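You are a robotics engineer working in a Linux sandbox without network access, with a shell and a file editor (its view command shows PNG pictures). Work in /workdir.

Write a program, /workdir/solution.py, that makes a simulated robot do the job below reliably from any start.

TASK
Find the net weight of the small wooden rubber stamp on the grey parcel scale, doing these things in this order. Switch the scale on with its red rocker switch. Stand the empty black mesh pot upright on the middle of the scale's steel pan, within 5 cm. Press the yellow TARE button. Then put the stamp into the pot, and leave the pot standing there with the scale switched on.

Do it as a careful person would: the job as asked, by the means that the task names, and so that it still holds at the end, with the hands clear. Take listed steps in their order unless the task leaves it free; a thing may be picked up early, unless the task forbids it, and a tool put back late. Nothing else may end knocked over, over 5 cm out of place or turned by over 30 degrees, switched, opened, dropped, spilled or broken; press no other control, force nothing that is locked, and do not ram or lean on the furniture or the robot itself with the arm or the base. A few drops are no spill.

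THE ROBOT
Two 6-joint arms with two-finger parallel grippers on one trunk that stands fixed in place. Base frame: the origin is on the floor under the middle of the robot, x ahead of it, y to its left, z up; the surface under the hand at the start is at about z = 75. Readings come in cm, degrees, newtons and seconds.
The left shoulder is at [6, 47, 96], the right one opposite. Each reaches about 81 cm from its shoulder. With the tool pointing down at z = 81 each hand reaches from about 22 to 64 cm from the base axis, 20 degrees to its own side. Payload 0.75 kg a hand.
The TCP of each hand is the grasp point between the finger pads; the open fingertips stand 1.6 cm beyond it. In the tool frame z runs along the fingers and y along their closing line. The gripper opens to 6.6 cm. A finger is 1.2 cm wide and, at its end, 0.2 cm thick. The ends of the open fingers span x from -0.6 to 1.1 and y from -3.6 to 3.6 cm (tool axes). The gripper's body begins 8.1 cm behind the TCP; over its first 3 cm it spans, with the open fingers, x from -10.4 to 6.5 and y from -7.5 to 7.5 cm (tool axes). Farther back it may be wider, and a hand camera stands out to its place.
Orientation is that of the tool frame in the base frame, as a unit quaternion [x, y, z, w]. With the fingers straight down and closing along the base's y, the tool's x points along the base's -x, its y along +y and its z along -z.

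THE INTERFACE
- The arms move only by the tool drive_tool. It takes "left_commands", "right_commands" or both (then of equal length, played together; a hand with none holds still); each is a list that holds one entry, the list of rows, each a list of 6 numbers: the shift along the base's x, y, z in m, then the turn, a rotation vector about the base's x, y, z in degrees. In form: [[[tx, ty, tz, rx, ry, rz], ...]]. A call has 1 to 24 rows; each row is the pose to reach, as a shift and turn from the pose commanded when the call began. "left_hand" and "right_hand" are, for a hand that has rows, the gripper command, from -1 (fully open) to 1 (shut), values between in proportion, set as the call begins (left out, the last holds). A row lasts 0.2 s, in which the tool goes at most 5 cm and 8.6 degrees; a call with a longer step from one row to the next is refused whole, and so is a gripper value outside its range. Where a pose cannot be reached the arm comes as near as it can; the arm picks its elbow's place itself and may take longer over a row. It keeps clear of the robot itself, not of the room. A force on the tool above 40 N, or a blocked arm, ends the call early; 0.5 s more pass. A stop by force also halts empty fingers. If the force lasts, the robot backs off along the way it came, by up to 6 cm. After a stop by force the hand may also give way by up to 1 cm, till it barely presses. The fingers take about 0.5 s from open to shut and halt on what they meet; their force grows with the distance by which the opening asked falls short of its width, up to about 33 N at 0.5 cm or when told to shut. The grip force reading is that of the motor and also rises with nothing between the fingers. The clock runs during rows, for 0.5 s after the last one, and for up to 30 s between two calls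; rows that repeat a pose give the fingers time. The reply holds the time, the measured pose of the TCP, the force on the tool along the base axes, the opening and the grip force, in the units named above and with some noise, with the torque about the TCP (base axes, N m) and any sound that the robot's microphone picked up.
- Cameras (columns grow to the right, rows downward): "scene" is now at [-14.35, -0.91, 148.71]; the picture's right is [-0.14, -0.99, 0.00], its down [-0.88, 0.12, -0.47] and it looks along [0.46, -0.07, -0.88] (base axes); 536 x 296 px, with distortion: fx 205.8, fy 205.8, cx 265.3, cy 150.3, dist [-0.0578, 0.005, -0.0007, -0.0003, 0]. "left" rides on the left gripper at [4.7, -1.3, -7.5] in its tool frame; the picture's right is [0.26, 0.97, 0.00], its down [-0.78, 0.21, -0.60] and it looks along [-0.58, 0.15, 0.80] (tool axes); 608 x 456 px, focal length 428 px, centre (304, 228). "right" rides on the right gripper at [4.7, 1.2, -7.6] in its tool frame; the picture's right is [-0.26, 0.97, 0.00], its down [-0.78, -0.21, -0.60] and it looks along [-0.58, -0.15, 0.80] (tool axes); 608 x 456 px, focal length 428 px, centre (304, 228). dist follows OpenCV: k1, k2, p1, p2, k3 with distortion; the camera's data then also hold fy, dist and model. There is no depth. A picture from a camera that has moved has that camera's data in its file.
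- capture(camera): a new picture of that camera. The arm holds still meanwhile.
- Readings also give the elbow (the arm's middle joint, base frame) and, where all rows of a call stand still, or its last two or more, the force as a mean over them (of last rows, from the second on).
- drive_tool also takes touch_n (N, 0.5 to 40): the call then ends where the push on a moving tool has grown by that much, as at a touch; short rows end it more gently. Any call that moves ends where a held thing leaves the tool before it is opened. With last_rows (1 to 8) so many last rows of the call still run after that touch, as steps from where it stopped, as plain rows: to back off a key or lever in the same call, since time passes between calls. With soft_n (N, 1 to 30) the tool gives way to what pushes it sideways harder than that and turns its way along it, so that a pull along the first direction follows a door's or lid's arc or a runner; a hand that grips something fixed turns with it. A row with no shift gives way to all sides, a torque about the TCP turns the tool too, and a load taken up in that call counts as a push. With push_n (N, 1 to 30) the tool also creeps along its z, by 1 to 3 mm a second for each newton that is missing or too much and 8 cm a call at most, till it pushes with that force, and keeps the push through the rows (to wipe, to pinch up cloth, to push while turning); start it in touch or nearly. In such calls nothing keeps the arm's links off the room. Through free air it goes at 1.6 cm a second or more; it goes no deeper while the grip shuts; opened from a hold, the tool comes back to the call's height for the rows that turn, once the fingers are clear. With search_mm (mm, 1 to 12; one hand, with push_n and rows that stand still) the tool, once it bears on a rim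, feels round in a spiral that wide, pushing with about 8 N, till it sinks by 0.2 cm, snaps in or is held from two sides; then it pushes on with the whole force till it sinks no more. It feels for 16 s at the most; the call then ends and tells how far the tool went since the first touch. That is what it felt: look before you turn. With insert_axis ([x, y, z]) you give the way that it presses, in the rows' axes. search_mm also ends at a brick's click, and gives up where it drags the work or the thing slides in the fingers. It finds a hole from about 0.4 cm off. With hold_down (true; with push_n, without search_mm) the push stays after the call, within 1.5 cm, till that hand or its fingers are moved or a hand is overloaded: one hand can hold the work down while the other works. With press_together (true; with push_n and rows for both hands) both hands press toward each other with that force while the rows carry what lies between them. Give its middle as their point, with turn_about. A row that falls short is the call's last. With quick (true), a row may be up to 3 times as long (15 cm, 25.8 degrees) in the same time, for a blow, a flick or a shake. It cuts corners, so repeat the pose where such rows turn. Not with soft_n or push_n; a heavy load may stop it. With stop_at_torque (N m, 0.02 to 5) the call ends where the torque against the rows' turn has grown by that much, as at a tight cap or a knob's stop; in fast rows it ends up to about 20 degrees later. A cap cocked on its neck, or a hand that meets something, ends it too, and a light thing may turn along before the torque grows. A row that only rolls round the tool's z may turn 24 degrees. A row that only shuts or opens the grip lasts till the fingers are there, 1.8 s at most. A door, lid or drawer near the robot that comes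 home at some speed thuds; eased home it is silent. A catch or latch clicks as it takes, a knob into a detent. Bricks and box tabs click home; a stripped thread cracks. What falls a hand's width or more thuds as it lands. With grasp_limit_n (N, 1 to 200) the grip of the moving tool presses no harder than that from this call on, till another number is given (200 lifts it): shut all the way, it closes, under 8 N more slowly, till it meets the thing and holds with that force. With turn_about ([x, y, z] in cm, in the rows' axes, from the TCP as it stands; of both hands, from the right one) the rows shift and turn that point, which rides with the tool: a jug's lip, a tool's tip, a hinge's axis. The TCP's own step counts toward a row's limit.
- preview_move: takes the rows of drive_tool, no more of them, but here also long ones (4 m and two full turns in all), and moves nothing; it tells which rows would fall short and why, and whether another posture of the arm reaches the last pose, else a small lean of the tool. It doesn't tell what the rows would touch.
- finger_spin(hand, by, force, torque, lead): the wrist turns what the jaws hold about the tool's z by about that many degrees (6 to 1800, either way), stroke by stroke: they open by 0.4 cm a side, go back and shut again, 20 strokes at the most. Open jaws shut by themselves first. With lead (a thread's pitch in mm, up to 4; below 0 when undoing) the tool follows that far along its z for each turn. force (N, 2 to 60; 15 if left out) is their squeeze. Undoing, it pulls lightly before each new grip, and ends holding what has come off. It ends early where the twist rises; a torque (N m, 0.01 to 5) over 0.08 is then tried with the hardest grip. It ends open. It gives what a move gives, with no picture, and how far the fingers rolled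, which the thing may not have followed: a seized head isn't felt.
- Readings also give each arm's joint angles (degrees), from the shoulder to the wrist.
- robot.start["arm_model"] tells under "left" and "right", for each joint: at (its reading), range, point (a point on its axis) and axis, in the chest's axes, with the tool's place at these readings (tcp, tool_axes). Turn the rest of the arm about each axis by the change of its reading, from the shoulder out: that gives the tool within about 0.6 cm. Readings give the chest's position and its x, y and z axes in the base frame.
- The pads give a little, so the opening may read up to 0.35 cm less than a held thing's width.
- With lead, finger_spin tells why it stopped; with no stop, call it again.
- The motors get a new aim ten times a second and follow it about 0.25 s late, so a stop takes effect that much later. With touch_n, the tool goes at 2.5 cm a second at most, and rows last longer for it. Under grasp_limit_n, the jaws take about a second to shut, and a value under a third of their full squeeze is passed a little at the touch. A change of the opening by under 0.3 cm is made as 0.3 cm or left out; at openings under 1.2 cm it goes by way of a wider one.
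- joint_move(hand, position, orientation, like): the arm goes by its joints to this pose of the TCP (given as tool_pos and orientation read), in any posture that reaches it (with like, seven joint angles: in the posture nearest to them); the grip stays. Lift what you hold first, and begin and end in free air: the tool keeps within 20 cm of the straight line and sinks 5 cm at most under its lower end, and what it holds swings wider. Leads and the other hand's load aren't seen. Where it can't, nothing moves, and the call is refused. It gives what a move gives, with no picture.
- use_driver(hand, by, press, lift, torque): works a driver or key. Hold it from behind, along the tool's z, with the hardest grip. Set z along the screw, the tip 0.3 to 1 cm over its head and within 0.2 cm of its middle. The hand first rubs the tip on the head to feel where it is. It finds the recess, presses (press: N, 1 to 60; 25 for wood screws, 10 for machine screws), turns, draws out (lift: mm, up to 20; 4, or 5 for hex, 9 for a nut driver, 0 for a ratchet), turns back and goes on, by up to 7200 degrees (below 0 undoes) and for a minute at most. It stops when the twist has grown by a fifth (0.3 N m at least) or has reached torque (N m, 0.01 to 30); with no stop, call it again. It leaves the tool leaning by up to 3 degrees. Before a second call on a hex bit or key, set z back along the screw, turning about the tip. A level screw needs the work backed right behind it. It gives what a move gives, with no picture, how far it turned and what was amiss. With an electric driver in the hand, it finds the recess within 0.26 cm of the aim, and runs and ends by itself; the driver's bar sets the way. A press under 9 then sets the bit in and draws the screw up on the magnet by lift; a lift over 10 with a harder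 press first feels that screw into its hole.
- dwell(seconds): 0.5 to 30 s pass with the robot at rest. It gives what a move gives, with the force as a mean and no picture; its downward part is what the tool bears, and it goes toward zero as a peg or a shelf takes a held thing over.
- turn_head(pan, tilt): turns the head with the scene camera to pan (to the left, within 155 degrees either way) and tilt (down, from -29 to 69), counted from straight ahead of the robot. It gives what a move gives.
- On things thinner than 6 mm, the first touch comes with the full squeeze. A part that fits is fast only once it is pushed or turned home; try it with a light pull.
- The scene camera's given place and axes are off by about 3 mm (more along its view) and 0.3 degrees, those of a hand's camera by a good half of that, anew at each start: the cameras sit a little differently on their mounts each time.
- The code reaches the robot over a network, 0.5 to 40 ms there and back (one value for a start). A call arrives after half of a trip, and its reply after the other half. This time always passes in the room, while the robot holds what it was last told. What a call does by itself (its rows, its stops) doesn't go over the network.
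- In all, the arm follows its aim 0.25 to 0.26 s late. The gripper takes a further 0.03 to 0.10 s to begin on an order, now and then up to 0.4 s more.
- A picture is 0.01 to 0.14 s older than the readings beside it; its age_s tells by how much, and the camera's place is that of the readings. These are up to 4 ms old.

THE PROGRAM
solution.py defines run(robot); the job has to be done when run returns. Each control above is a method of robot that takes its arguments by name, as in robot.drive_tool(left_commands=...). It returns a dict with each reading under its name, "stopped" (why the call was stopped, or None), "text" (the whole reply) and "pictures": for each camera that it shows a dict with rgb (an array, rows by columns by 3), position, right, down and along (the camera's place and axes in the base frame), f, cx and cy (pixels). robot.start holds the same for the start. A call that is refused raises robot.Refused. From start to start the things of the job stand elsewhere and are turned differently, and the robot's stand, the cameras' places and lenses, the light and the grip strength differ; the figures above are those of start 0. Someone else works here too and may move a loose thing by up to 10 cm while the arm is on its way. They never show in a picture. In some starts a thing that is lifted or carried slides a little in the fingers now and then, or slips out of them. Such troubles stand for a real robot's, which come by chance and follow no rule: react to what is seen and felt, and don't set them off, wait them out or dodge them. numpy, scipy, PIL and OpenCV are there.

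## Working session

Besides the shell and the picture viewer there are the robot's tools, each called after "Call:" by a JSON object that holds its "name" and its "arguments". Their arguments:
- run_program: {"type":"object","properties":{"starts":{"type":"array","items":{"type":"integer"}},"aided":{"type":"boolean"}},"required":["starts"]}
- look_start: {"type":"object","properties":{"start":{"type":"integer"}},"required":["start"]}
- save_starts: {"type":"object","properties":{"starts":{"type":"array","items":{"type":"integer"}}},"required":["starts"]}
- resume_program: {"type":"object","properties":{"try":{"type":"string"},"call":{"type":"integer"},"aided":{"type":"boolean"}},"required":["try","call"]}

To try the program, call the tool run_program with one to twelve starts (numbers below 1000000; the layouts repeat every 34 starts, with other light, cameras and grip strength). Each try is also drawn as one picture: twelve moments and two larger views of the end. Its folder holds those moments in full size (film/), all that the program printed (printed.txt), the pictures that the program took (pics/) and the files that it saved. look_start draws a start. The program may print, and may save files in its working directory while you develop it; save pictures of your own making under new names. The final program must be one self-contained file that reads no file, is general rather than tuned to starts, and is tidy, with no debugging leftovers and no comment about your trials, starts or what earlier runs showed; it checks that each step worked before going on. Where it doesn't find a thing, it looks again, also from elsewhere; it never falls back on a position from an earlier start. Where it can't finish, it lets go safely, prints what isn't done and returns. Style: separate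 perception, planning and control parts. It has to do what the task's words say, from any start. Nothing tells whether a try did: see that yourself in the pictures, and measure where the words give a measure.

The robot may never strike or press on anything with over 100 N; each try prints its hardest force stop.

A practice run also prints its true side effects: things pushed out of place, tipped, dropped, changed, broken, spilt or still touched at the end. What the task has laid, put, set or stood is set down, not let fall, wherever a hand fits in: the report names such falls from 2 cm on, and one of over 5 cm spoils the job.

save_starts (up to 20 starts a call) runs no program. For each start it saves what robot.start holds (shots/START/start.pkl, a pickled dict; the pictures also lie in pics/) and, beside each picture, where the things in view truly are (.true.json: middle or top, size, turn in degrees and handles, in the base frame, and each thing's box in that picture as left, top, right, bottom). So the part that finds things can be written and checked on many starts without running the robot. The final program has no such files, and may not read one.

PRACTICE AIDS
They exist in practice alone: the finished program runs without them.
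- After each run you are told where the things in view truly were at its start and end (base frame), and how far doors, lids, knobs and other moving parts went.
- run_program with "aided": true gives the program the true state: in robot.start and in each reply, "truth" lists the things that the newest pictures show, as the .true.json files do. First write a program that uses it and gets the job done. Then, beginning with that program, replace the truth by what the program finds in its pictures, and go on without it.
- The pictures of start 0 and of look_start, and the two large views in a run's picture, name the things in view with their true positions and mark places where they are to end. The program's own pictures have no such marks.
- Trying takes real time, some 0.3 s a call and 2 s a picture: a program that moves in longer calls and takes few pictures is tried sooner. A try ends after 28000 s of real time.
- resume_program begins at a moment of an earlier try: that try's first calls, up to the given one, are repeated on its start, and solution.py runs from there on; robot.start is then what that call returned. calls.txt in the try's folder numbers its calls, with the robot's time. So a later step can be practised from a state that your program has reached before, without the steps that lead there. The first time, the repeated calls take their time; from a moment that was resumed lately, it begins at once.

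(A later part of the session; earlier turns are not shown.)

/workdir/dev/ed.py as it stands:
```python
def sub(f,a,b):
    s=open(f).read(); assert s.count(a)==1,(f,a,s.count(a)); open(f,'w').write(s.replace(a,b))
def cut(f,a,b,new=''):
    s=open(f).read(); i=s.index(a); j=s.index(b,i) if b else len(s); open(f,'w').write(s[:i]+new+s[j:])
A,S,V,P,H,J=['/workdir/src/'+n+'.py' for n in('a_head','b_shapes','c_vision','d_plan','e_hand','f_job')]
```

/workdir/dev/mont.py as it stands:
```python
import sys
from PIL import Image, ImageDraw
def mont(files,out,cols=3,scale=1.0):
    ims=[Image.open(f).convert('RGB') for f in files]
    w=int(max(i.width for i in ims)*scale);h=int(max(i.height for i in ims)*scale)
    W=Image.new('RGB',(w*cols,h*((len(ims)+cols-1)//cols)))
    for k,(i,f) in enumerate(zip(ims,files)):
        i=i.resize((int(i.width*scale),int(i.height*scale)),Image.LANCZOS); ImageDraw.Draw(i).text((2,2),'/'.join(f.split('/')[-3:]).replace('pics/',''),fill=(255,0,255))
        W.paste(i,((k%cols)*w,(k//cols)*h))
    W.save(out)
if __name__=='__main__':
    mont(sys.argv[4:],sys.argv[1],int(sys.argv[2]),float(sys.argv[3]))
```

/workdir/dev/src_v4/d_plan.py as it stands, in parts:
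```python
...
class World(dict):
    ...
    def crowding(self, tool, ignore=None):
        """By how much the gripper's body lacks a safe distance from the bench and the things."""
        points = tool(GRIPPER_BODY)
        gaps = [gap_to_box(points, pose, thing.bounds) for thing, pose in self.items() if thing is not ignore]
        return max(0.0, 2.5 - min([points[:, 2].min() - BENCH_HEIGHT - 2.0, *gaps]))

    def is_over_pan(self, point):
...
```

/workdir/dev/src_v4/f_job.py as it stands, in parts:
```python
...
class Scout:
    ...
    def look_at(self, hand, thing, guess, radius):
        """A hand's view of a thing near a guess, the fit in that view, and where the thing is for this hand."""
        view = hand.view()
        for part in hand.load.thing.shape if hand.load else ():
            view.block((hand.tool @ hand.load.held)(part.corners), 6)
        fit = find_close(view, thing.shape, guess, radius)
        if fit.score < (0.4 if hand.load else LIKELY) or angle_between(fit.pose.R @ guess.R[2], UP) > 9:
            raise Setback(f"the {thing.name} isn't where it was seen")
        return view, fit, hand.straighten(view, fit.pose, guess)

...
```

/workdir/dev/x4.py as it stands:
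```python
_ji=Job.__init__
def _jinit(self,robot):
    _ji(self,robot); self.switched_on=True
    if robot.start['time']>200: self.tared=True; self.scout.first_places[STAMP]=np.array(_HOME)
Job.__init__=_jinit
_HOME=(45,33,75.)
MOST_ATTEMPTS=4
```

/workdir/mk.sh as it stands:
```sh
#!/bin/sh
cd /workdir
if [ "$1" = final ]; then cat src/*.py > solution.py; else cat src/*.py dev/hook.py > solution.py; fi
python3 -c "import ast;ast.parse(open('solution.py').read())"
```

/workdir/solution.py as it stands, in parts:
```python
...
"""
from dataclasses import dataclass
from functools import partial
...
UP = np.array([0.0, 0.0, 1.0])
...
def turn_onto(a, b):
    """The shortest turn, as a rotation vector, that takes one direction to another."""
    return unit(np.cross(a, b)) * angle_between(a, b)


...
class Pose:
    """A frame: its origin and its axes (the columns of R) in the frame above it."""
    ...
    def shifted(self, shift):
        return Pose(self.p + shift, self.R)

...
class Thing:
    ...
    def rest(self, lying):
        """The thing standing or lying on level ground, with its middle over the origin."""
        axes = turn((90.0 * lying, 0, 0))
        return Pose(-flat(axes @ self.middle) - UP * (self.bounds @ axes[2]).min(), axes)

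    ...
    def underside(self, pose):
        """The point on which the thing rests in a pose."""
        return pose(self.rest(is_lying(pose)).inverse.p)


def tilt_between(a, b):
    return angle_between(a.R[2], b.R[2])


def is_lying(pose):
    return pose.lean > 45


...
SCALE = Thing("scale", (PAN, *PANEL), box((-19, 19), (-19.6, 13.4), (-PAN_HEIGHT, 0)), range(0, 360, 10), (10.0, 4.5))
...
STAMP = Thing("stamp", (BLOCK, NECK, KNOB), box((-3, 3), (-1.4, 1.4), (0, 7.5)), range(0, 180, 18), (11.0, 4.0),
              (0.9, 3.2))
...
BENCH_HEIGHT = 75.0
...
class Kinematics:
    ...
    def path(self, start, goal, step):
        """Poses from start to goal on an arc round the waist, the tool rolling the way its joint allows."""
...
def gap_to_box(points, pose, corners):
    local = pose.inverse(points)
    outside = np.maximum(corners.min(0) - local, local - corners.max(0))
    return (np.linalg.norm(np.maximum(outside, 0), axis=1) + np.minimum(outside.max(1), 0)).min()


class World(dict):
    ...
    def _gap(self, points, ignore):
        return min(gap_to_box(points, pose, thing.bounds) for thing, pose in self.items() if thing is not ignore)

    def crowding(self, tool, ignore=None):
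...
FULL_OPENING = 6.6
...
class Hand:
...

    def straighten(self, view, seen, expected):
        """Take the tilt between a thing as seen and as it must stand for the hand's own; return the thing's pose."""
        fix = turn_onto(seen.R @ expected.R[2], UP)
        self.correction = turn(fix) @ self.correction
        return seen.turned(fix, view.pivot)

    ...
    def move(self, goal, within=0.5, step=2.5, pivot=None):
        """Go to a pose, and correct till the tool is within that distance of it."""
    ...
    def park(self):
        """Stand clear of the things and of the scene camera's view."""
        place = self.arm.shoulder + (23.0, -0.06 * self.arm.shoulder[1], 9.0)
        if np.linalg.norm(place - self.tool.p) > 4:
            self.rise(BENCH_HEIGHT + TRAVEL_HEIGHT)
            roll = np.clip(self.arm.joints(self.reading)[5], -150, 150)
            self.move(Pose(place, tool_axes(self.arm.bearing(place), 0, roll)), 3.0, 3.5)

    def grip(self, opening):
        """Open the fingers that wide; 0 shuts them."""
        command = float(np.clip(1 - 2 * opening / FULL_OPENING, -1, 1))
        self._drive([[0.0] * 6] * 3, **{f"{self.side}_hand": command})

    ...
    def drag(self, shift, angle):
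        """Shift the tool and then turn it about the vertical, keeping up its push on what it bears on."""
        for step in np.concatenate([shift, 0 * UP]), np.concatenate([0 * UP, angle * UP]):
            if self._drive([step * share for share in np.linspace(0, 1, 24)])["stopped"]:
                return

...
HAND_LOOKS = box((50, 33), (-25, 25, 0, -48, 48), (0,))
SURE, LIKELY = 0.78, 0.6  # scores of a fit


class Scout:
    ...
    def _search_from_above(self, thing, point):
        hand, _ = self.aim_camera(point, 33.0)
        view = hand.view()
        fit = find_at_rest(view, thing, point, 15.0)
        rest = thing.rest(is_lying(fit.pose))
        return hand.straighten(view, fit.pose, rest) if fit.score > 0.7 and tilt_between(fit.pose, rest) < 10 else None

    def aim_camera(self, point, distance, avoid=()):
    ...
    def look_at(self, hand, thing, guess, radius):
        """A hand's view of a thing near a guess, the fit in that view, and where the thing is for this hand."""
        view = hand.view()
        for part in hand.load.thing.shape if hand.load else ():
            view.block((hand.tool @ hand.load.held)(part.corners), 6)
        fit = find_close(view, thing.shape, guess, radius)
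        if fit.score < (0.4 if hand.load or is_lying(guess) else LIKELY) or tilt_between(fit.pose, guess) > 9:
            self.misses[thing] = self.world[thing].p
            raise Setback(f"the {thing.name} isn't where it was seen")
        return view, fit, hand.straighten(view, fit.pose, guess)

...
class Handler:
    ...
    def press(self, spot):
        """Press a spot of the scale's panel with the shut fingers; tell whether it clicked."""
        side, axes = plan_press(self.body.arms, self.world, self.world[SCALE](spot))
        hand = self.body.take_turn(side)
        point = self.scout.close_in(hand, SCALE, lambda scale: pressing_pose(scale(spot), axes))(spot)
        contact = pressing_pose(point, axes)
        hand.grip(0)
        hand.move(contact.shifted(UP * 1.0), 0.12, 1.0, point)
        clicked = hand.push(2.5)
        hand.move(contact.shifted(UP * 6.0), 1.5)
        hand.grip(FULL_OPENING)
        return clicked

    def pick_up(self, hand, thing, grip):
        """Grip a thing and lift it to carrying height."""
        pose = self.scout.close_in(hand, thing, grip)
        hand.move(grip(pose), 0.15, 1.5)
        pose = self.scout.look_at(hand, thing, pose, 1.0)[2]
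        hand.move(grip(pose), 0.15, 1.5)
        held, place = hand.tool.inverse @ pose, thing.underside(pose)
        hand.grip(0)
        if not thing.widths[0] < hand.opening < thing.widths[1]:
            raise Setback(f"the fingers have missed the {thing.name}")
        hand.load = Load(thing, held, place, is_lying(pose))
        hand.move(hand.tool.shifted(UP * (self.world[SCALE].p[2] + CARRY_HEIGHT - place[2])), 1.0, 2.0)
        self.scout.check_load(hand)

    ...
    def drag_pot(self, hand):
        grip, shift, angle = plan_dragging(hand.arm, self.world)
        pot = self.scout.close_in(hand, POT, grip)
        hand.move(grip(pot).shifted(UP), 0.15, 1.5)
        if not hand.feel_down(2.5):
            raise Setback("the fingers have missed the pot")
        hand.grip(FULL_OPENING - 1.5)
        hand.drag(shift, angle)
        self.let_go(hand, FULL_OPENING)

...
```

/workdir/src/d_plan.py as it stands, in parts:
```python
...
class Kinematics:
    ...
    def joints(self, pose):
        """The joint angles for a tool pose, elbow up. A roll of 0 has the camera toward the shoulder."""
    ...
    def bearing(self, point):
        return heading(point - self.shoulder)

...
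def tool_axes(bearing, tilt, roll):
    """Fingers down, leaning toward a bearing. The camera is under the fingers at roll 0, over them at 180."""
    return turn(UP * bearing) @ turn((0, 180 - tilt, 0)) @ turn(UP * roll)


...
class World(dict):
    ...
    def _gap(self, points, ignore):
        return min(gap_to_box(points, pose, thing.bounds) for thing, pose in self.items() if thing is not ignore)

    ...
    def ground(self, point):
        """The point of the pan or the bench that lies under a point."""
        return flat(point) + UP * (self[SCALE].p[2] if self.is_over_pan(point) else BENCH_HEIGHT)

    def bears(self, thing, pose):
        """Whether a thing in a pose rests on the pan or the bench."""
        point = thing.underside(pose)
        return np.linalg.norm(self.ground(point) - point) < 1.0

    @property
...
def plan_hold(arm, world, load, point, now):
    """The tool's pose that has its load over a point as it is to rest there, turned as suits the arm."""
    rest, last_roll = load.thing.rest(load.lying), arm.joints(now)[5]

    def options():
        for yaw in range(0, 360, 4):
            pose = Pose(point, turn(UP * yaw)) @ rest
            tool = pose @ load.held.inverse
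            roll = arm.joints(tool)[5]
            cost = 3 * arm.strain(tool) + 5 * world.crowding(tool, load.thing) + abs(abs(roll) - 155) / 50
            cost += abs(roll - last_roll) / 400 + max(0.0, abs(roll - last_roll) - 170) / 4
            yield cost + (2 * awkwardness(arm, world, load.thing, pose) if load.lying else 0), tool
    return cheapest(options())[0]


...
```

```bash
cd /workdir; grep -v '   scene\|LOCATED scale\|n=3 d=.*-0.25\]\|   -> p' runs/022*/trace.txt | cut -c1-150 | grep -v '^ #.*op 6.59 0.[0-9] e[0-9]* *$'; python3 dev/mont.py m0.png 4 0.55 $(ls runs/022*/fit*.jpg | tail -8)
```

```text
 #1 t=122.0 l n=5 d=[0. 0. 0.] g=-1.00 -> [29.1, 44.04, 106.42] F [-2.7, 0.4, -3.5] op 6.57 0.1 e102 
LOCATED pot [ 47.58 -25.27  75.16] lean 90 yaw -159 true [46.7, -25.2, 79.0] 90 16.0
LOCATED stamp [53.54 29.84 74.99] lean 0 yaw 110 true [53.2, 29.4, 78.7] 0 112.0
STAND_UP pot right cost 21.7 {'tilt': 60, 'wall': -1}
fit001_foot find_close #17 score 0.81 rim 0.88/1.00 foot 0.71/1.00 p [ 49.18 -29.74  78.69] lean 88.2 true [46.7, -25.2, 79.0] tilt 90
fit002_foot find_close #19 score 0.81 rim 0.89/1.00 foot 0.70/1.00 p [ 49.56 -29.8   79.13] lean 90.2 true [46.7, -25.2, 79.0] tilt 90
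fit003_foot find_close #22 score 0.79 rim 0.86/1.00 foot 0.69/1.00 p [ 48.97 -29.9   79.21] lean 90.3 true [46.7, -25.2, 79.0] tilt 90
 #33 t=189.1 r n=3 d=[0. 0. 0.] g=-0.55 -> [47.25, -25.73, 82.57] F [5.7, 3.7, 15.2] op 6.52 32.0 e80 
 #34 t=195.0 r n=24 d=[ 0.14 -1.41  0.  ]  -> [47.31, -26.06, 82.78] F [0.1, 6.2, 12.5] op 6.21 30.4 e81 
 #35 t=198.0 r n=24 d=[0. 0. 0.]  -> [47.75, -26.92, 83.41] F [-5.2, -2.4, 1.8] op 5.26 6.0 e80 stopped in row 11 (right hand): the held thing left th
 #36 t=199.3 r n=3 d=[0. 0. 0.] g=-1.00 -> [47.84, -26.92, 83.41] F [5.6, 2.5, 1.1] op 6.55 0.0 e80 
 #37 t=200.9 r n=5 d=[0.5  0.23 7.59]  -> [48.19, -26.74, 89.5] F [0.3, 0.2, -9.3] op 6.55 0.2 e75 
 #38 t=202.0 r n=3 d=[0. 0. 0.] g=-1.00 -> [48.19, -26.74, 89.5] F [0.0, 0.6, -10.8] op 6.55 0.0 e75 
 #39 t=203.5 r n=5 d=[0.06 0.03 7.83]  -> [48.62, -26.49, 97.34] F [0.4, -0.6, -8.5] op 6.55 0.0 e65 
 #40 t=206.1 r n=10 d=[-19.82 -17.9    7.28]  -> [29.14, -44.26, 106.45] F [12.4, 2.7, 3.4] op 6.55 0.1 e103 
 #46 t=234.4 r n=10 d=[11.58 15.   -8.81]  -> [40.32, -29.66, 97.77] F [-13.8, -6.8, -5.8] op 6.55 0.1 e78 
LOCATED pot [ 47.48 -26.78  75.07] lean 90 yaw -100 true [47.1, -26.7, 79.0] 90 75.0
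STAND_UP pot right cost 26.6 {'tilt': 60, 'wall': 1}
 #48 t=242.8 r n=8 d=[ 2.8   3.48 -0.82]  -> [43.04, -26.04, 96.93] F [-17.3, -7.6, -4.6] op 6.55 0.1 e66 
 #49 t=244.2 r n=4 d=[-0.14 -0.03 -3.29]  -> [42.99, -25.97, 94.09] F [1.1, 2.2, 6.2] op 6.55 0.0 e70 
fit004_foot find_close #50 score 0.81 rim 0.88/1.00 foot 0.72/1.00 p [ 52.65 -27.59  79.08] lean 90.4 true [47.1, -26.7, 79.0] tilt 90
 #51 t=246.7 r n=7 d=[ 0.04  0.16 -6.36]  -> [43.12, -25.98, 87.72] F [3.0, 0.1, 5.8] op 6.55 0.1 e81 
fit005_foot find_close #52 score 0.77 rim 0.89/1.00 foot 0.60/1.00 p [ 52.27 -27.46  79.21] lean 90.4 true [47.1, -26.7, 79.0] tilt 90
 #53 t=249.4 r n=9 d=[ 5.   -0.93 -3.72]  -> [47.48, -26.87, 83.62] F [-14.1, -5.7, 2.6] op 6.55 0.1 e78 
 #54 t=251.0 r n=5 d=[0.66 0.31 1.63]  -> [48.06, -26.69, 83.96] F [-6.5, -2.0, -3.6] op 6.55 0.1 e77 
 #55 t=252.5 r n=5 d=[-0.4  -0.13 -0.08]  -> [47.99, -26.65, 83.97] F [6.4, 3.1, -4.5] op 6.55 0.1 e77 
 #56 t=253.7 r n=3 d=[-0.17 -0.08 -1.63]  -> [48.05, -26.64, 83.87] F [2.7, 1.3, 5.7] op 6.55 0.0 e77 
 #64 t=262.9 r n=3 d=[0. 0. 0.] g=-0.55 -> [48.07, -26.69, 82.52] F [1.1, -1.0, 13.4] op 6.5 30.2 e78 
 #65 t=268.3 r n=24 d=[ 0. -0.  0.]  -> [48.08, -26.69, 82.52] F [1.3, -0.2, 14.2] op 6.5 30.0 e78 
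 #66 t=273.0 r n=24 d=[0. 0. 0.]  -> [48.56, -26.6, 83.32] F [2.5, 0.6, 4.0] op 5.42 10.1 e76 stopped in row 20 (right hand): the held thing left the 
LOCATED pot [ 48.34 -26.66  75.33] lean 90 yaw -32 true [48.0, -27.3, 79.0] 90 143.0
STAND_UP pot right cost 23.9 {'tilt': 60, 'wall': -1}
fit006_foot find_close #81 score 0.81 rim 0.91/1.00 foot 0.67/1.00 p [ 50.93 -22.74  79.09] lean 89.7 true [48.0, -27.3, 79.0] tilt 90
fit007_foot find_close #83 score 0.74 rim 0.83/1.00 foot 0.62/1.00 p [ 50.69 -22.81  79.34] lean 90.3 true [48.0, -27.3, 79.0] tilt 90
 #96 t=338.6 r n=3 d=[0. 0. 0.] g=-0.55 -> [48.41, -26.5, 82.47] F [-8.5, -5.4, 16.0] op 6.52 31.2 e74 
 #97 t=344.0 r n=24 d=[ 0. -0.  0.]  -> [48.43, -26.49, 82.48] F [-9.4, -4.8, 15.9] op 6.52 31.6 e74 
 #98 t=349.3 r n=24 d=[0. 0. 0.]  -> [49.1, -26.44, 83.29] F [1.7, -0.4, 22.0] op 5.62 30.4 e73 
LOCATED pot [ 48.26 -26.3   75.35] lean 90 yaw -15 true [47.9, -27.2, 79.0] 90 161.0
STAND_UP pot right cost 0.6 {'tilt': 60, 'wall': -1}
fit008_foot find_close #114 score 0.72 rim 0.77/0.35 foot 0.67/0.80 p [ 48.63 -24.76  79.64] lean 85.7 true [47.9, -27.2, 79.0] tilt 90
fit009_foot find_close #116 score 0.88 rim 0.96/0.49 foot 0.75/0.70 p [ 48.32 -22.19  80.18] lean 94.0 true [47.9, -27.2, 79.0] tilt 90
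fit010_foot find_close #120 score 0.74 rim 0.67/0.55 foot 0.84/0.72 p [ 48.38 -22.63  79.05] lean 90.3 true [47.9, -27.2, 79.0] tilt 90
fit011_foot find_close #123 score 0.45 rim 0.25/0.33 foot 0.69/0.75 p [ 48.43 -23.3   79.06] lean 89.6 true [47.9, -27.2, 79.0] tilt 90
 #126 t=415.6 r n=3 d=[0. 0. 0.] g=1.00 -> [48.7, -33.13, 79.58] F [7.4, 0.9, -6.1] op 0.42 32.8 e107 
 #127 t=417.5 r n=7 d=[0.17 0.02 8.38]  -> [48.7, -33.19, 87.05] F [-0.6, 1.0, -12.1] op 0.4 32.9 e108 
   HELD [-4.5   3.95  7.86] moved [0. 0. 0.] turned [0. 0. 0.]
 #129 t=419.9 r n=6 d=[-0.03 -0.02  9.22]  -> [49.01, -33.18, 96.13] F [1.4, 1.5, -11.4] op 0.4 33.1 e103 
 #130 t=425.2 r n=24 d=[-8.77 34.9  -1.99]  -> [40.41, 1.46, 95.59] F [-9.9, -21.0, -4.1] op 0.21 33.2 e54 
 #131 t=426.4 r n=3 d=[-0.26  0.11 -0.09]  -> [40.24, 1.67, 94.28] F [9.9, 15.4, 1.6] op 0.21 33.4 e57 
 #132 t=427.5 r n=3 d=[ 0.09 -0.26 -2.92]  -> [40.1, 1.58, 92.45] F [3.8, 7.2, 3.2] op 0.21 33.2 e61 
fit012_foot find_held #133 score 0.94 rim 0.97/0.12 foot 0.90/0.33 p [41.78 -1.36 82.51] lean 2.9 true [42.1, -1.8, 86.4] tilt 4
   HELD [-5.38  3.32  8.38] moved [-0.88 -0.63  0.52] turned [ 2.77 -2.24 -0.74]
 #134 t=429.4 r n=5 d=[ 0.15 -0.11  0.73]  -> [40.34, 1.45, 91.81] F [10.3, 18.9, 0.2] op 0.21 32.6 e64 
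fit013_foot find_held #135 score 0.97 rim 1.00/0.13 foot 0.93/0.35 p [42.9  -1.38 81.3 ] lean 0.8 true [42.8, -1.9, 85.9] tilt 3
   HELD [-5.57  3.51  9.04] moved [-0.19  0.19  0.66] turned [-0.57 -0.34 -1.22]
 #136 t=430.9 r n=3 d=[-0.1  -0.07 -2.1 ]  -> [40.31, 1.59, 91.8] F [-1.8, -1.0, 4.1] op 0.21 33.7 e65 
 #142 t=437.9 r n=3 d=[0. 0. 0.] g=-0.15 -> [40.31, 1.25, 90.46] F [0.7, 3.4, 5.7] op 3.82 0.0 e65 
 #143 t=439.4 r n=5 d=[0.05 0.1  7.85]  -> [40.32, 1.29, 95.37] F [0.1, 0.3, -8.8] op 3.82 0.1 e58 
PRINT Not done: standing the pot on the middle of the pan.
PRINT Not done: pressing TARE.
PRINT Not done: putting the stamp into the pot.
cpu 128
```

View /workdir/m0.png

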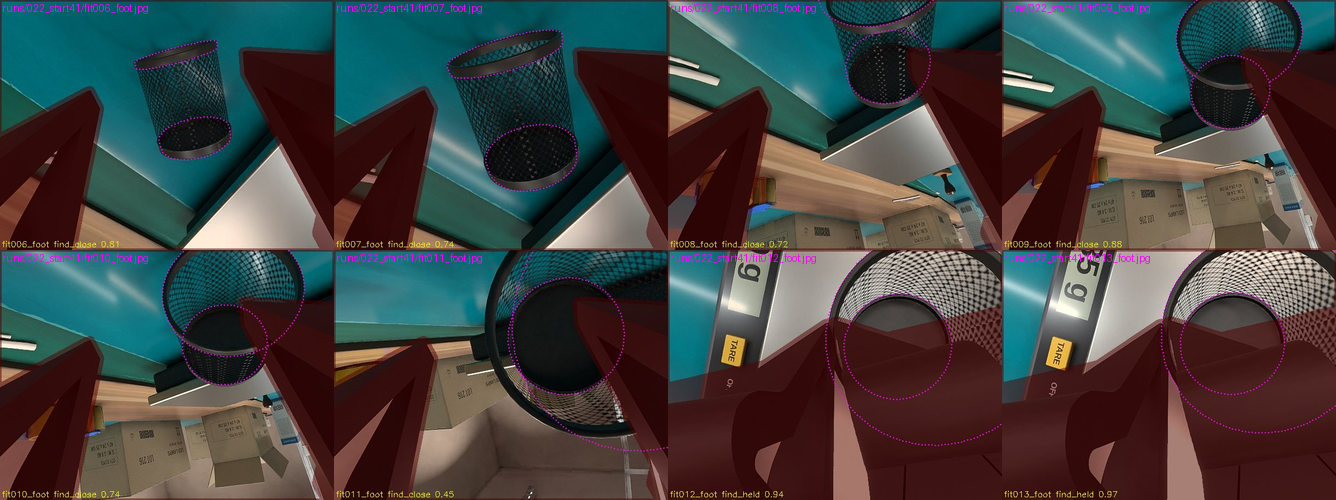

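```bash
cd /workdir; python3 - <<'E'
import sys; sys.path.insert(0,'dev')
from ed import *
sub(J,'(0.4 if hand.load or is_lying(guess) else LIKELY)','(0.4 if hand.load else LIKELY)')
sub(J,'hand.grip(FULL_OPENING - 1.5)\n        hand.drag','hand.grip(0)\n        hand.drag')
sub(J,'''        hand.move(grip(pose), 0.15, 1.5)
        pose = self.scout.look_at(hand, thing, pose, 1.0)[2]
''','''        hand.move(grip(pose).shifted(-2.5 * is_lying(pose) * grip(pose).R[:, 2]), 0.15, 1.5)
        with suppress(Setback):
            pose = self.scout.look_at(hand, thing, pose, 1.0)[2]
''')
sub(A,'from dataclasses','from contextlib import suppress\nfrom dataclasses')
sub(H,'np.concatenate([0 * UP, angle * UP])','np.concatenate([-0.3 * UP, angle * UP])')
E
sed -i 's/_HOME=(45,33,75.)/_HOME=(60.4,33.4,75.)/; s/MOST_ATTEMPTS=4/MOST_ATTEMPTS=6/' dev/x4.py; sed -i 's/self.tared=True;/self.tared=True; self.scout.first_places[POT]=np.array([50,-30,75.]);/' dev/x4.py; ./mk.sh;cat dev/x4.py >> solution.py
```

```text
(no output)
```

Call:
{"name": "resume_program", "arguments": {"try": "015_start79", "call": 156, "aided": true}}

```text
start 79: the program ran to its end; ended at 857 s after 206 calls; force stops 0; side effects: none; picture: runs/023_start79/film.png
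truly, at the start (base frame, cm): scale switch middle [55.1, -13.5, 79.5], turned to -8.0 degrees (shut -8.0, open 8.0); pen pot middle [51.0, -36.0, 79.9], turned 98.0 degrees; scale platter top [46.2, 5.2, 80.8], turned -12.0 degrees; tare button middle [48.8, -12.1, 79.5], slid to -0.0 (shut 0.0, open 0.3); rubber stamp middle [59.5, 33.7, 78.7], turned -104.0 degrees; pen pot top [51.0, -36.0, 75.4], turned 98.0 degrees; parcel scale middle [45.6, 2.3, 77.9], turned -12.0 degrees; sleeve offcut middle [66.3, -35.6, 74.5], turned -90.0 degrees
truly, at the end (base frame, cm): scale switch middle [55.2, -13.5, 79.5], turned to 8.0 degrees (shut -8.0, open 8.0); pen pot middle [46.5, 3.9, 85.7], turned 151.0 degrees; scale platter top [46.2, 5.2, 80.8], turned -12.0 degrees; tare button middle [48.8, -12.1, 79.5], slid to -0.0 (shut 0.0, open 0.3); rubber stamp middle [59.4, 33.3, 78.7], turned 1.0 degrees; marker pen middle [45.0, 50.0, 75.9], turned -90.0 degrees
truly, parts that move: scale switch turns from -8 (shut) to 8 (open) degrees: -8 at the start, -8 to 8 on the way, 8 at the end; tare button slides from 0 (shut) to 3 (open) mm: -0 at the start, -0 to -0 on the way, -0 at the end; pressure roller turns from 0 (shut) to 360 (open) degrees: 0 at the start, 0 to 0 on the way, 0 at the end; tape hub turns from 0 (shut) to 360 (open) degrees: 0 at the start, 0 to 0 on the way, 0 at the end; tape brake turns from 0 (shut) to 7 (open) degrees: -0 at the start, -0 to -0 on the way, -0 at the end
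Setback: the stamp isn't where it was seen.
Setback: the stamp can't be found.
Setback: the stamp can't be found.
Setback: the stamp isn't where it was seen.
Not done: putting the stamp into the pot.
```

```bash
cd /workdir; grep -v 'LOCATED scale\|LOCATED pot\|scene pot\|n=3 d=.*-0.25\]' runs/023*/trace.txt | cut -c1-150 | grep -v '^ #.*op 6.[56][0-9]* 0.[0-9] e[0-9]* *$' | head -130; ls runs/023*/*.jpg | wc -l
```

```text
   scene stamp 0.76 [ 54.36 -13.53  75.  ] 
   scene stamp 0.58 [ 64.71 -34.29  75.  ] 
   scene stamp 0.56 [48.87 27.7  75.  ] 
   scene stamp 0.96 [49.17 28.22 75.01] lying
   scene stamp 0.78 [48.29 27.17 75.  ] lying
   scene stamp 0.64 [ 50.51 -15.4   75.  ] lying
   scene stamp 0.63 [ 56.18 -13.22  75.  ] lying
   scene stamp 0.67 [ 54.44 -13.47  75.01] 
   scene stamp 0.62 [48.82 28.12 75.  ] 
   scene stamp 0.57 [ 64.15 -32.65  75.  ] 
   scene stamp 0.97 [49.22 28.36 75.01] lying
   scene stamp 0.69 [48.03 27.16 75.  ] lying
   scene stamp 0.60 [49.67 29.73 75.  ] lying
   scene stamp 0.69 [ 54.15 -13.78  75.  ] 
   scene stamp 0.63 [48.63 27.42 75.  ] 
   scene stamp 0.62 [ 63.95 -33.63  75.  ] 
   scene stamp 0.97 [48.98 28.09 75.01] lying
   scene stamp 0.75 [48.09 27.04 75.01] lying
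   scene stamp 0.65 [49.35 28.89 74.99] lying
   scene stamp 0.60 [ 50.2  -15.27  75.  ] lying
   scene stamp 0.58 [ 49.4  -11.48  75.  ] lying
   -> p [51.96 27.04 76.77] correction [1.54 2.66 0.  ] tilt 22 q [ -34.   16.   94.    6.   46. -154.]
LOCATED stamp [48.61 28.74 75.37] lean 90 yaw -117 true [48.3, 28.6, 76.4] 89 -113.0
STAND_UP stamp left cost 201.2 {'tilt': 35, 'wall': 0}
fit001_knob find_close #16 score 0.85 block 0.81/1.00 knob 0.90/1.00 p [51.21 26.7  76.4 ] lean 86.7 true [48.3, 28.6, 76.4] tilt 89
   -> p [51.63 26.09 77.05] correction [-1.6   0.49 -0.04] tilt 3 q [-23.  28.  92.  -0.  63.   5.]
fit002_knob find_close #21 score 0.76 block 0.61/1.00 knob 0.90/1.00 p [51.34 26.13 76.73] lean 86.5 true [48.3, 28.6, 76.4] tilt 89
   -> p [51.62 26.03 77.39] correction [-2.72 -2.83 -0.1 ] tilt 3 q [-25.  33.  98.   2.  49.   0.]
fit003_knob find_close #25 score 0.86 block 0.87/1.00 knob 0.85/1.00 p [51.87 26.25 77.11] lean 93.1 true [48.3, 28.6, 76.4] tilt 89
   -> p [51.7  26.36 76.79] correction [-1.01 -0.24 -0.08] tilt 3 q [-25.  44.  82.   1.  58.   1.]
 #31 t=317.5 l n=3 d=[0. 0. 0.] g=1.00 -> [46.37, 29.13, 77.66] F [-11.8, 4.1, 1.0] op 2.62 33.4 e86 
 #32 t=319.3 l n=6 d=[ 0.18 -0.14  8.87]  -> [46.49, 29.11, 85.04] F [-1.8, -0.2, -10.1] op 2.62 33.2 e82 
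   HELD [-6.04 -0.    0.83] moved [0. 0. 0.] turned [0. 0. 0.]
 #34 t=321.4 l n=5 d=[ 0.14 -0.07  7.59]  -> [47.03, 28.88, 92.48] F [0.0, 0.0, -9.7] op 2.62 33.2 e75 
 #35 t=324.3 l n=11 d=[12.66  6.79 -5.1 ]  -> [59.69, 35.56, 89.13] F [-26.7, 5.3, -2.7] op 2.62 32.8 e41 
 #36 t=326.4 l n=7 d=[-0.26  0.04 -9.62]  -> [59.49, 35.7, 79.95] F [5.1, -0.9, 5.7] op 2.62 32.8 e50 
fit004_knob find_held #37 score 0.68 block 0.57/0.53 knob 0.79/0.70 p [61.5  30.3  78.46] lean 84.5 true [60.3, 33.9, 78.6] tilt 87
   HELD [-5.76  0.07  1.49] moved [0.28 0.08 0.67] turned [-0.85  5.75 -1.4 ]
 #38 t=328.5 l n=5 d=[ 0.15  0.04 -1.43]  -> [59.62, 35.68, 78.24] F [6.1, -1.7, 4.5] op 2.62 33.4 e52 
 #39 t=330.0 l n=5 d=[ 0.54 -0.4   1.95]  -> [59.51, 35.54, 78.45] F [7.1, -1.4, -5.4] op 2.62 33.2 e52 
 #40 t=331.6 l n=5 d=[ 0.28 -0.11  0.39]  -> [59.77, 35.38, 78.77] F [-9.9, 2.0, -4.5] op 2.62 32.7 e51 
   HELD [-5.76  0.07  1.49] moved [0. 0. 0.] turned [0. 0. 0.]
 #42 t=333.3 l n=3 d=[-0.57  0.11 -1.98]  -> [59.88, 35.4, 78.78] F [-0.7, 1.0, 3.6] op 2.62 32.6 e51 
 #50 t=342.7 l n=3 d=[0. 0. 0.] g=-0.88 -> [59.74, 35.42, 77.16] F [3.9, -0.7, 5.0] op 6.23 0.0 e52 
 #51 t=344.2 l n=5 d=[ 0.64 -0.06  7.94]  -> [59.57, 35.48, 82.06] F [-0.8, -0.3, -8.2] op 6.23 0.0 e49 
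   scene stamp 0.63 [ 54.06 -13.96  75.  ] 
   scene stamp 0.62 [ 64.03 -33.31  75.  ] 
   scene stamp 0.83 [61.52 32.91 75.  ] lying
   scene stamp 0.71 [63.73 28.27 75.01] lying
   scene stamp 0.67 [59.7 32.1 75. ] lying
   scene stamp 0.64 [ 49.82 -11.5   75.  ] lying
   scene stamp 0.61 [ 61.55 -14.22  75.  ] lying
   scene stamp 0.56 [ 50.47 -15.39  75.  ] lying
   scene stamp 0.72 [ 54.44 -13.5   75.01] 
   scene stamp 0.62 [ 54.5  -15.09  75.  ] 
   scene stamp 0.83 [61.53 33.05 75.  ] lying
   scene stamp 0.73 [59.62 32.33 75.  ] lying
   scene stamp 0.68 [64.21 28.66 75.  ] lying
   scene stamp 0.61 [ 53.58 -14.24  75.  ] 
   scene stamp 0.68 [60.58 32.4  75.  ] lying
   scene stamp 0.63 [64.39 28.43 75.  ] lying
   scene stamp 0.63 [59.17 31.9  75.  ] lying
   scene stamp 0.59 [ 50.53 -15.4   75.  ] lying
   scene stamp 0.56 [ 49.48 -11.44  75.  ] lying
   -> p [63.63 29.27 75.76] correction [ 0.25 -1.31 -0.09] tilt 4 q [-10.  41.  54.   2.  90.  24.]
LOCATED stamp [62.27 32.77 74.36] lean 90 yaw -159 true [60.9, 33.2, 76.3] 88 -158.0
STAND_UP stamp left cost 0.2 {'tilt': 35, 'wall': 0}
fit005_knob find_close #66 score 0.68 block 0.48/1.00 knob 0.88/1.00 p [62.45 29.89 76.08] lean 86.3 true [60.9, 33.2, 76.3] tilt 88
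   -> p [63.17 29.36 76.8 ] correction [-2.45 -5.06 -0.05] tilt 14 q [ -4.  51.  55. -10.  71.  68.]
fit006_knob find_close #70 score 0.70 block 0.67/1.00 knob 0.73/1.00 p [62.34 29.93 76.61] lean 89.4 true [60.9, 33.2, 76.3] tilt 88
   -> p [62.6  29.96 76.7 ] correction [-2.13 -7.94 -0.12] tilt 27 q [  1.  56.  59. -25.  64.  83.]
fit007_knob find_close #72 score 0.70 block 0.67/1.00 knob 0.74/1.00 p [62.53 29.89 76.82] lean 90.4 true [60.9, 33.2, 76.3] tilt 88
   -> p [62.52 29.92 76.74] correction [-1.77 -7.79 -0.15] tilt 26 q [  2.  56.  59. -25.  66.  81.]
fit008_knob find_close #74 score 0.65 block 0.65/1.00 knob 0.66/1.00 p [62.38 29.99 76.33] lean 89.9 true [60.9, 33.2, 76.3] tilt 88
   -> p [62.38 29.98 76.34] correction [-1.85 -7.74 -0.14] tilt 35 q [  1.  59.  60. -36.  61.  87.]
 #76 t=412.3 l n=3 d=[0. 0. 0.] g=1.00 -> [60.23, 36.0, 77.13] F [-14.6, -0.2, 4.7] op 2.58 33.2 e60 
 #77 t=414.2 l n=7 d=[0.4  0.   9.96]  -> [60.25, 35.86, 84.45] F [-0.8, -0.4, -9.4] op 2.58 32.9 e57 
   HELD [-4.73  0.01  4.38] moved [0. 0. 0.] turned [0. 0. 0.]
 #79 t=416.5 l n=6 d=[0.13 0.01 8.61]  -> [60.9, 35.92, 92.84] F [0.9, -0.1, -8.4] op 2.58 33.0 e49 
 #80 t=420.7 l n=18 d=[-1.5  -2.78 -1.8 ]  -> [59.87, 32.98, 93.83] F [5.1, -1.2, 3.5] op 2.58 33.1 e78 
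 #81 t=421.9 l n=3 d=[-0.22  0.03 -1.14]  -> [59.59, 33.16, 93.05] F [2.1, -1.0, 6.1] op 2.58 33.1 e81 
 #82 t=423.8 l n=7 d=[-0.08  0.31 -9.12]  -> [59.31, 33.25, 84.01] F [1.7, -3.2, 6.2] op 2.58 32.9 e87 
fit009_knob find_held #83 score 0.93 block 1.00/0.37 knob 0.85/0.63 p [59.91 33.93 77.69] lean 3.1 true [60.3, 34.9, 81.1] tilt 10
   HELD [-4.72 -0.47  4.28] moved [ 0.02 -0.49 -0.1 ] turned [ 0.94 -0.39  3.18]
 #84 t=429.6 l n=24 d=[ 0.5   0.61 -0.72]  -> [59.62, 33.93, 82.77] F [-16.7, -0.4, 1.8] op 2.58 33.2 e67 
 #85 t=433.8 l n=18 d=[ 0.32  0.38 -0.41]  -> [59.9, 34.36, 82.31] F [-23.5, -1.3, 4.9] op 2.58 32.8 e42 
 #86 t=435.4 l n=5 d=[ 0.43 -0.29  0.93]  -> [60.27, 34.22, 82.23] F [13.8, 0.5, -1.3] op 2.58 32.3 e42 
 #87 t=436.9 l n=5 d=[-0.01 -0.01  0.6 ]  -> [59.94, 34.14, 81.66] F [30.1, 2.3, -9.7] op 2.58 32.9 e43 
 #88 t=438.4 l n=5 d=[0.32 0.07 1.18]  -> [60.31, 34.11, 82.66] F [17.5, 1.8, -8.1] op 2.58 33.0 e44 
fit010_knob find_held #89 score 0.94 block 1.00/0.37 knob 0.88/0.63 p [60.44 33.24 76.39] lean 0.5 true [60.0, 33.3, 80.4] tilt 11
   HELD [-4.64 -0.46  4.29] moved [0.07 0.01 0.  ] turned [ 0.23  0.32 -0.05]
 #90 t=440.0 l n=3 d=[-0.22 -0.01 -1.81]  -> [60.42, 34.08, 82.51] F [7.1, 0.8, -1.5] op 2.58 32.9 e44 
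 #101 t=452.8 l n=3 d=[0. 0. 0.] g=-0.87 -> [60.27, 34.11, 80.9] F [-7.5, -0.8, 4.8] op 6.19 0.1 e43 
 #102 t=454.4 l n=5 d=[0.33 0.03 7.58]  -> [60.17, 34.09, 85.86] F [-0.9, -0.6, -9.0] op 6.19 0.0 e43 
   scene stamp 1.00 [60.19 33.04 75.  ] 
LOCATED stamp [60.19 33.04 75.  ] lean 0 yaw 2 true [59.4, 33.3, 78.7] 0 1.0
fit011_knob find_close #111 score 0.88 block 0.98/1.00 knob 0.78/1.00 p [62.66 33.07 76.09] lean 10.1 true [59.4, 33.3, 78.7] tilt 0
SETBACK the stamp isn't where it was seen
PRINT Setback: the stamp isn't where it was seen.
   scene stamp 1.00 [60.08 33.09 75.  ] 
   scene stamp 1.00 [60.12 33.11 75.  ] 
   scene stamp 0.77 [59.2  32.85 75.01] 
   scene stamp 0.73 [ 54.34 -13.32  75.  ] 
   scene stamp 0.61 [ 64.09 -33.14  75.  ] 
   scene stamp 0.64 [63.06 34.02 75.  ] lying
   scene stamp 0.60 [66.35 37.07 75.  ] lying
   scene stamp 0.56 [ 55.32 -13.31  75.  ] lying
   scene stamp 0.97 [59.98 33.18 75.  ] 
   scene stamp 0.87 [60.97 33.44 74.99] 
   scene stamp 0.59 [58.02 32.83 75.  ] 
   scene stamp 0.97 [60.11 33.23 75.  ] 
   scene stamp 0.72 [ 54.45 -13.43  75.01] 
   scene stamp 0.64 [58.65 32.95 75.  ] 
   scene stamp 0.56 [ 54.39 -14.94  75.  ] 
   scene stamp 0.68 [63.57 33.75 75.  ] lying
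   scene stamp 0.59 [66.42 36.95 75.  ] lying
   scene stamp 0.56 [62.48 33.79 75.01] lying
   scene stamp 0.95 [59.89 32.94 75.  ] 
   scene stamp 0.82 [60.65 33.16 74.98] 
   scene stamp 0.97 [59.55 32.78 75.02] 
   scene stamp 0.95 [59.92 32.95 75.  ] 
   scene stamp 0.73 [ 53.84 -13.86  75.01] 
   scene stamp 0.69 [63.3 33.7 75. ] lying
   scene stamp 0.59 [ 49.93 -15.2   75.  ] lying
   scene stamp 0.58 [ 49.49 -11.44  75.  ] lying
SETBACK the stamp can't be found
PRINT Setback: the stamp can't be found.
   scene stamp 0.97 [60.02 33.1  75.  ] 
   scene stamp 0.88 [60.81 33.27 74.99] 
   scene stamp 0.76 [ 54.32 -13.57  75.  ] 
12
```

```bash
cd /workdir; python3 dev/mont.py m0.png 3 0.75 $(ls runs/023*/fit00[125678]*.jpg)
```

```text
(no output)
```

View /workdir/m0.png

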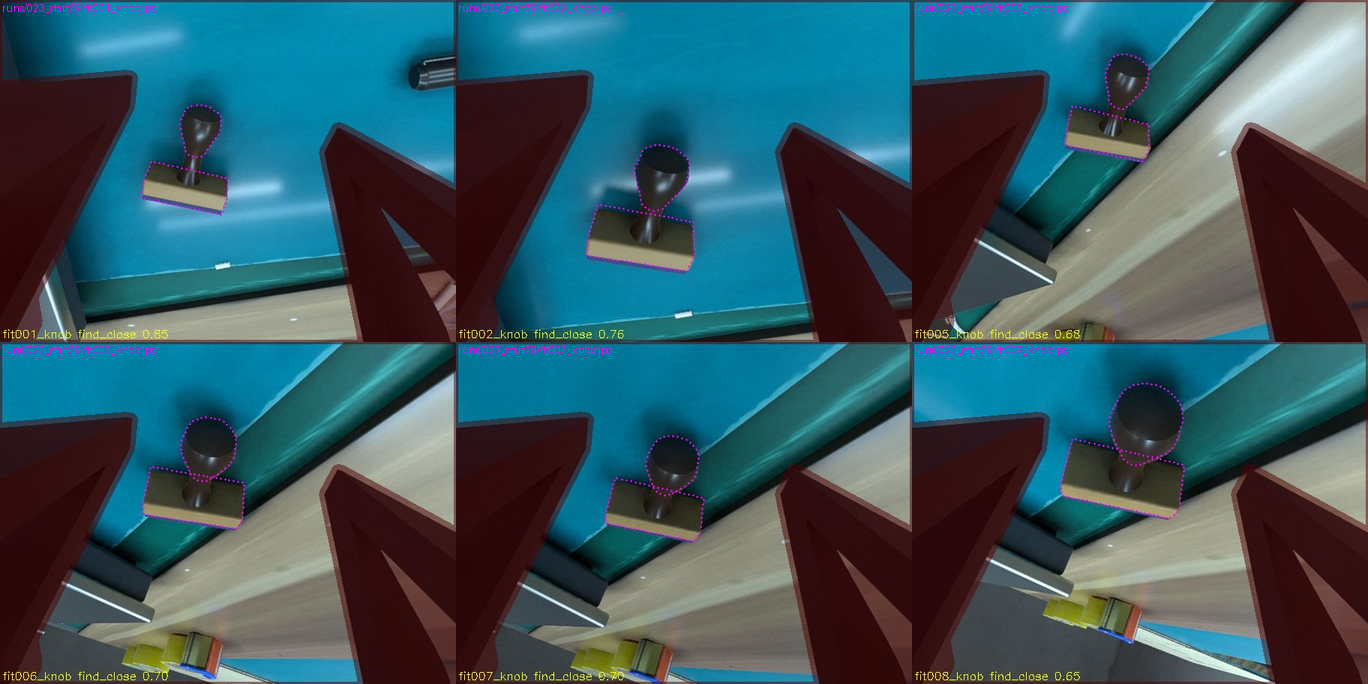

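```bash
cd /workdir; python3 - <<'E'
import sys; sys.path.insert(0,'dev')
from ed import *
sub(P,'''        point = thing.underside(pose)
        return np.linalg.norm(self.ground(point) - point) < 1.0
''','''        point = thing.underside(pose)
        return np.linalg.norm(self.ground(point) - point) < 1.0 and self._gap([point + 1.2 * UP], thing) > 0
''')
sub(P,'''    rest, last_roll = load.thing.rest(load.lying), arm.joints(now)[5]
''','''    rest, last_roll = load.thing.rest(load.lying), arm.joints(now)[5]
    turning_price = 1 / 20 if np.linalg.norm(now(load.held.p) - point) < 5.0 else 1 / 400
''')
sub(P,'cost += abs(roll - last_roll) / 400 +','cost += turning_price * abs(roll - last_roll) +')
sub(H,'''            self.move(Pose(place, tool_axes(self.arm.bearing(place), 0, roll)), 3.0, 3.5)
''','''            self.move(Pose(place, tool_axes(self.arm.bearing(place), 0, roll)), 3.0, 3.5)
        self.correction = np.eye(3)
''')
sub(H,'''    def straighten(self, view, seen, expected):
        """Take the tilt between a thing as seen and as it must stand for the hand's own; return the thing's pose."""
        fix = turn_onto(seen.R @ expected.R[2], UP)
''','''    def straighten(self, view, thing, seen):
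        """Take the tilt of a resting thing, as seen, for the hand's own; return the thing's pose."""
        if thing is STAMP and is_lying(seen):  # too small to lie level on an uneven bench
            return seen
        fix = thing.levelling(seen)
''')
cut(S,'def tilt_between','def is_lying','')
sub(S,'''

def is_lying(pose):''','''
    def levelling(self, pose):
        """The turn that brings the thing from a tilted pose to rest."""
        return turn_onto(pose.R @ self.rest(is_lying(pose)).R[2], UP)


def is_lying(pose):''')
sub(J,'''        rest = thing.rest(is_lying(fit.pose))
        return hand.straighten(view, fit.pose, rest) if fit.score > 0.7 and tilt_between(fit.pose, rest) < 10 else None
''','''        if fit.score > 0.7 and np.linalg.norm(thing.levelling(fit.pose)) < MOST_TILT:
            return hand.straighten(view, thing, fit.pose)
        return None
''')
sub(J,'or tilt_between(fit.pose, guess) > 9:','or np.linalg.norm(thing.levelling(fit.pose)) > MOST_TILT:')
sub(J,'hand.straighten(view, fit.pose, guess)','hand.straighten(view, thing, fit.pose)')
sub(J,'# scores of a fit\n','# scores of a fit\nMOST_TILT = 13.0  # of a resting thing, as a hand sees it\n')
E
grep -n "_gap" src/d_plan.py; ./mk.sh;cat dev/x4.py >> solution.py
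```

```text
112:    def _gap(self, points, ignore):
118:        gap = self._gap(points, ignore) if self else np.inf
124:        return min(points[:, 2].min() - BENCH_HEIGHT, self._gap(points, ignore)) > 1.5
136:        return np.linalg.norm(self.ground(point) - point) < 1.0 and self._gap([point + 1.2 * UP], thing) > 0
```

```bash
cd /workdir; python3 - <<'E'
import sys; sys.path.insert(0,'dev')
from ed import *
sub(P,'''        return np.linalg.norm(self.ground(point) - point) < 1.0 and self._gap([point + 1.2 * UP], thing) > 0
''','''        in_scale = gap_to_box([point + 1.2 * UP], self[SCALE], SCALE.bounds) < 0
        return np.linalg.norm(self.ground(point) - point) < 1.0 and not in_scale
''')
sub(P,'''        return min(gap_to_box(points, pose, thing.bounds) for thing, pose in self.items() if thing is not ignore)
''','''        gaps = [gap_to_box(points, pose, thing.bounds) for thing, pose in self.items() if thing is not ignore]
        return min(gaps, default=np.inf)
''')
sub(P,'''        gap = self._gap(points, ignore) if self else np.inf
        return max(0.0, 2.5 - min(points[:, 2].min() - BENCH_HEIGHT - 2.0, gap))
''','''        return max(0.0, 2.5 - min(points[:, 2].min() - BENCH_HEIGHT - 2.0, self._gap(points, ignore)))
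''')
E
./mk.sh;cat dev/x4.py >> solution.py
```

```text
(no output)
```

Call:
{"name": "resume_program", "arguments": {"try": "015_start79", "call": 156, "aided": true}}

```text
start 79: the program ran to its end; ended at 575 s after 171 calls; force stops 0; side effects: none; picture: runs/024_start79/film.png
truly, at the start (base frame, cm): scale switch middle [55.1, -13.5, 79.5], turned to -8.0 degrees (shut -8.0, open 8.0); pen pot middle [51.0, -36.0, 79.9], turned 98.0 degrees; scale platter top [46.2, 5.2, 80.8], turned -12.0 degrees; tare button middle [48.8, -12.1, 79.5], slid to -0.0 (shut 0.0, open 0.3); rubber stamp middle [59.5, 33.7, 78.7], turned -104.0 degrees; pen pot top [51.0, -36.0, 75.4], turned 98.0 degrees; parcel scale middle [45.6, 2.3, 77.9], turned -12.0 degrees; sleeve offcut middle [66.3, -35.6, 74.5], turned -90.0 degrees
truly, at the end (base frame, cm): scale switch middle [55.2, -13.5, 79.5], turned to 8.0 degrees (shut -8.0, open 8.0); pen pot middle [46.1, 4.2, 85.7], turned 149.0 degrees; scale platter top [46.2, 5.2, 80.8], turned -12.0 degrees; tare button middle [48.8, -12.1, 79.5], slid to -0.0 (shut 0.0, open 0.3); rubber stamp middle [46.3, 4.1, 84.9], turned 72.0 degrees; marker pen middle [45.0, 50.0, 75.9], turned -90.0 degrees
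truly, parts that move: scale switch turns from -8 (shut) to 8 (open) degrees: -8 at the start, -8 to 8 on the way, 8 at the end; tare button slides from 0 (shut) to 3 (open) mm: -0 at the start, -0 to -0 on the way, -0 at the end; short carton flap turns from 0 (shut) to 120 (open) degrees: 120 at the start, 120 to 120 on the way, 120 at the end; pressure roller turns from 0 (shut) to 360 (open) degrees: 0 at the start, 0 to 0 on the way, 0 at the end
The stamp's net weight is 35 g.
```

```bash
cd /workdir; ./mk.sh; rm -rf dev/src_v4; cp -r src dev/src_v4
```

```text
(no output)
```

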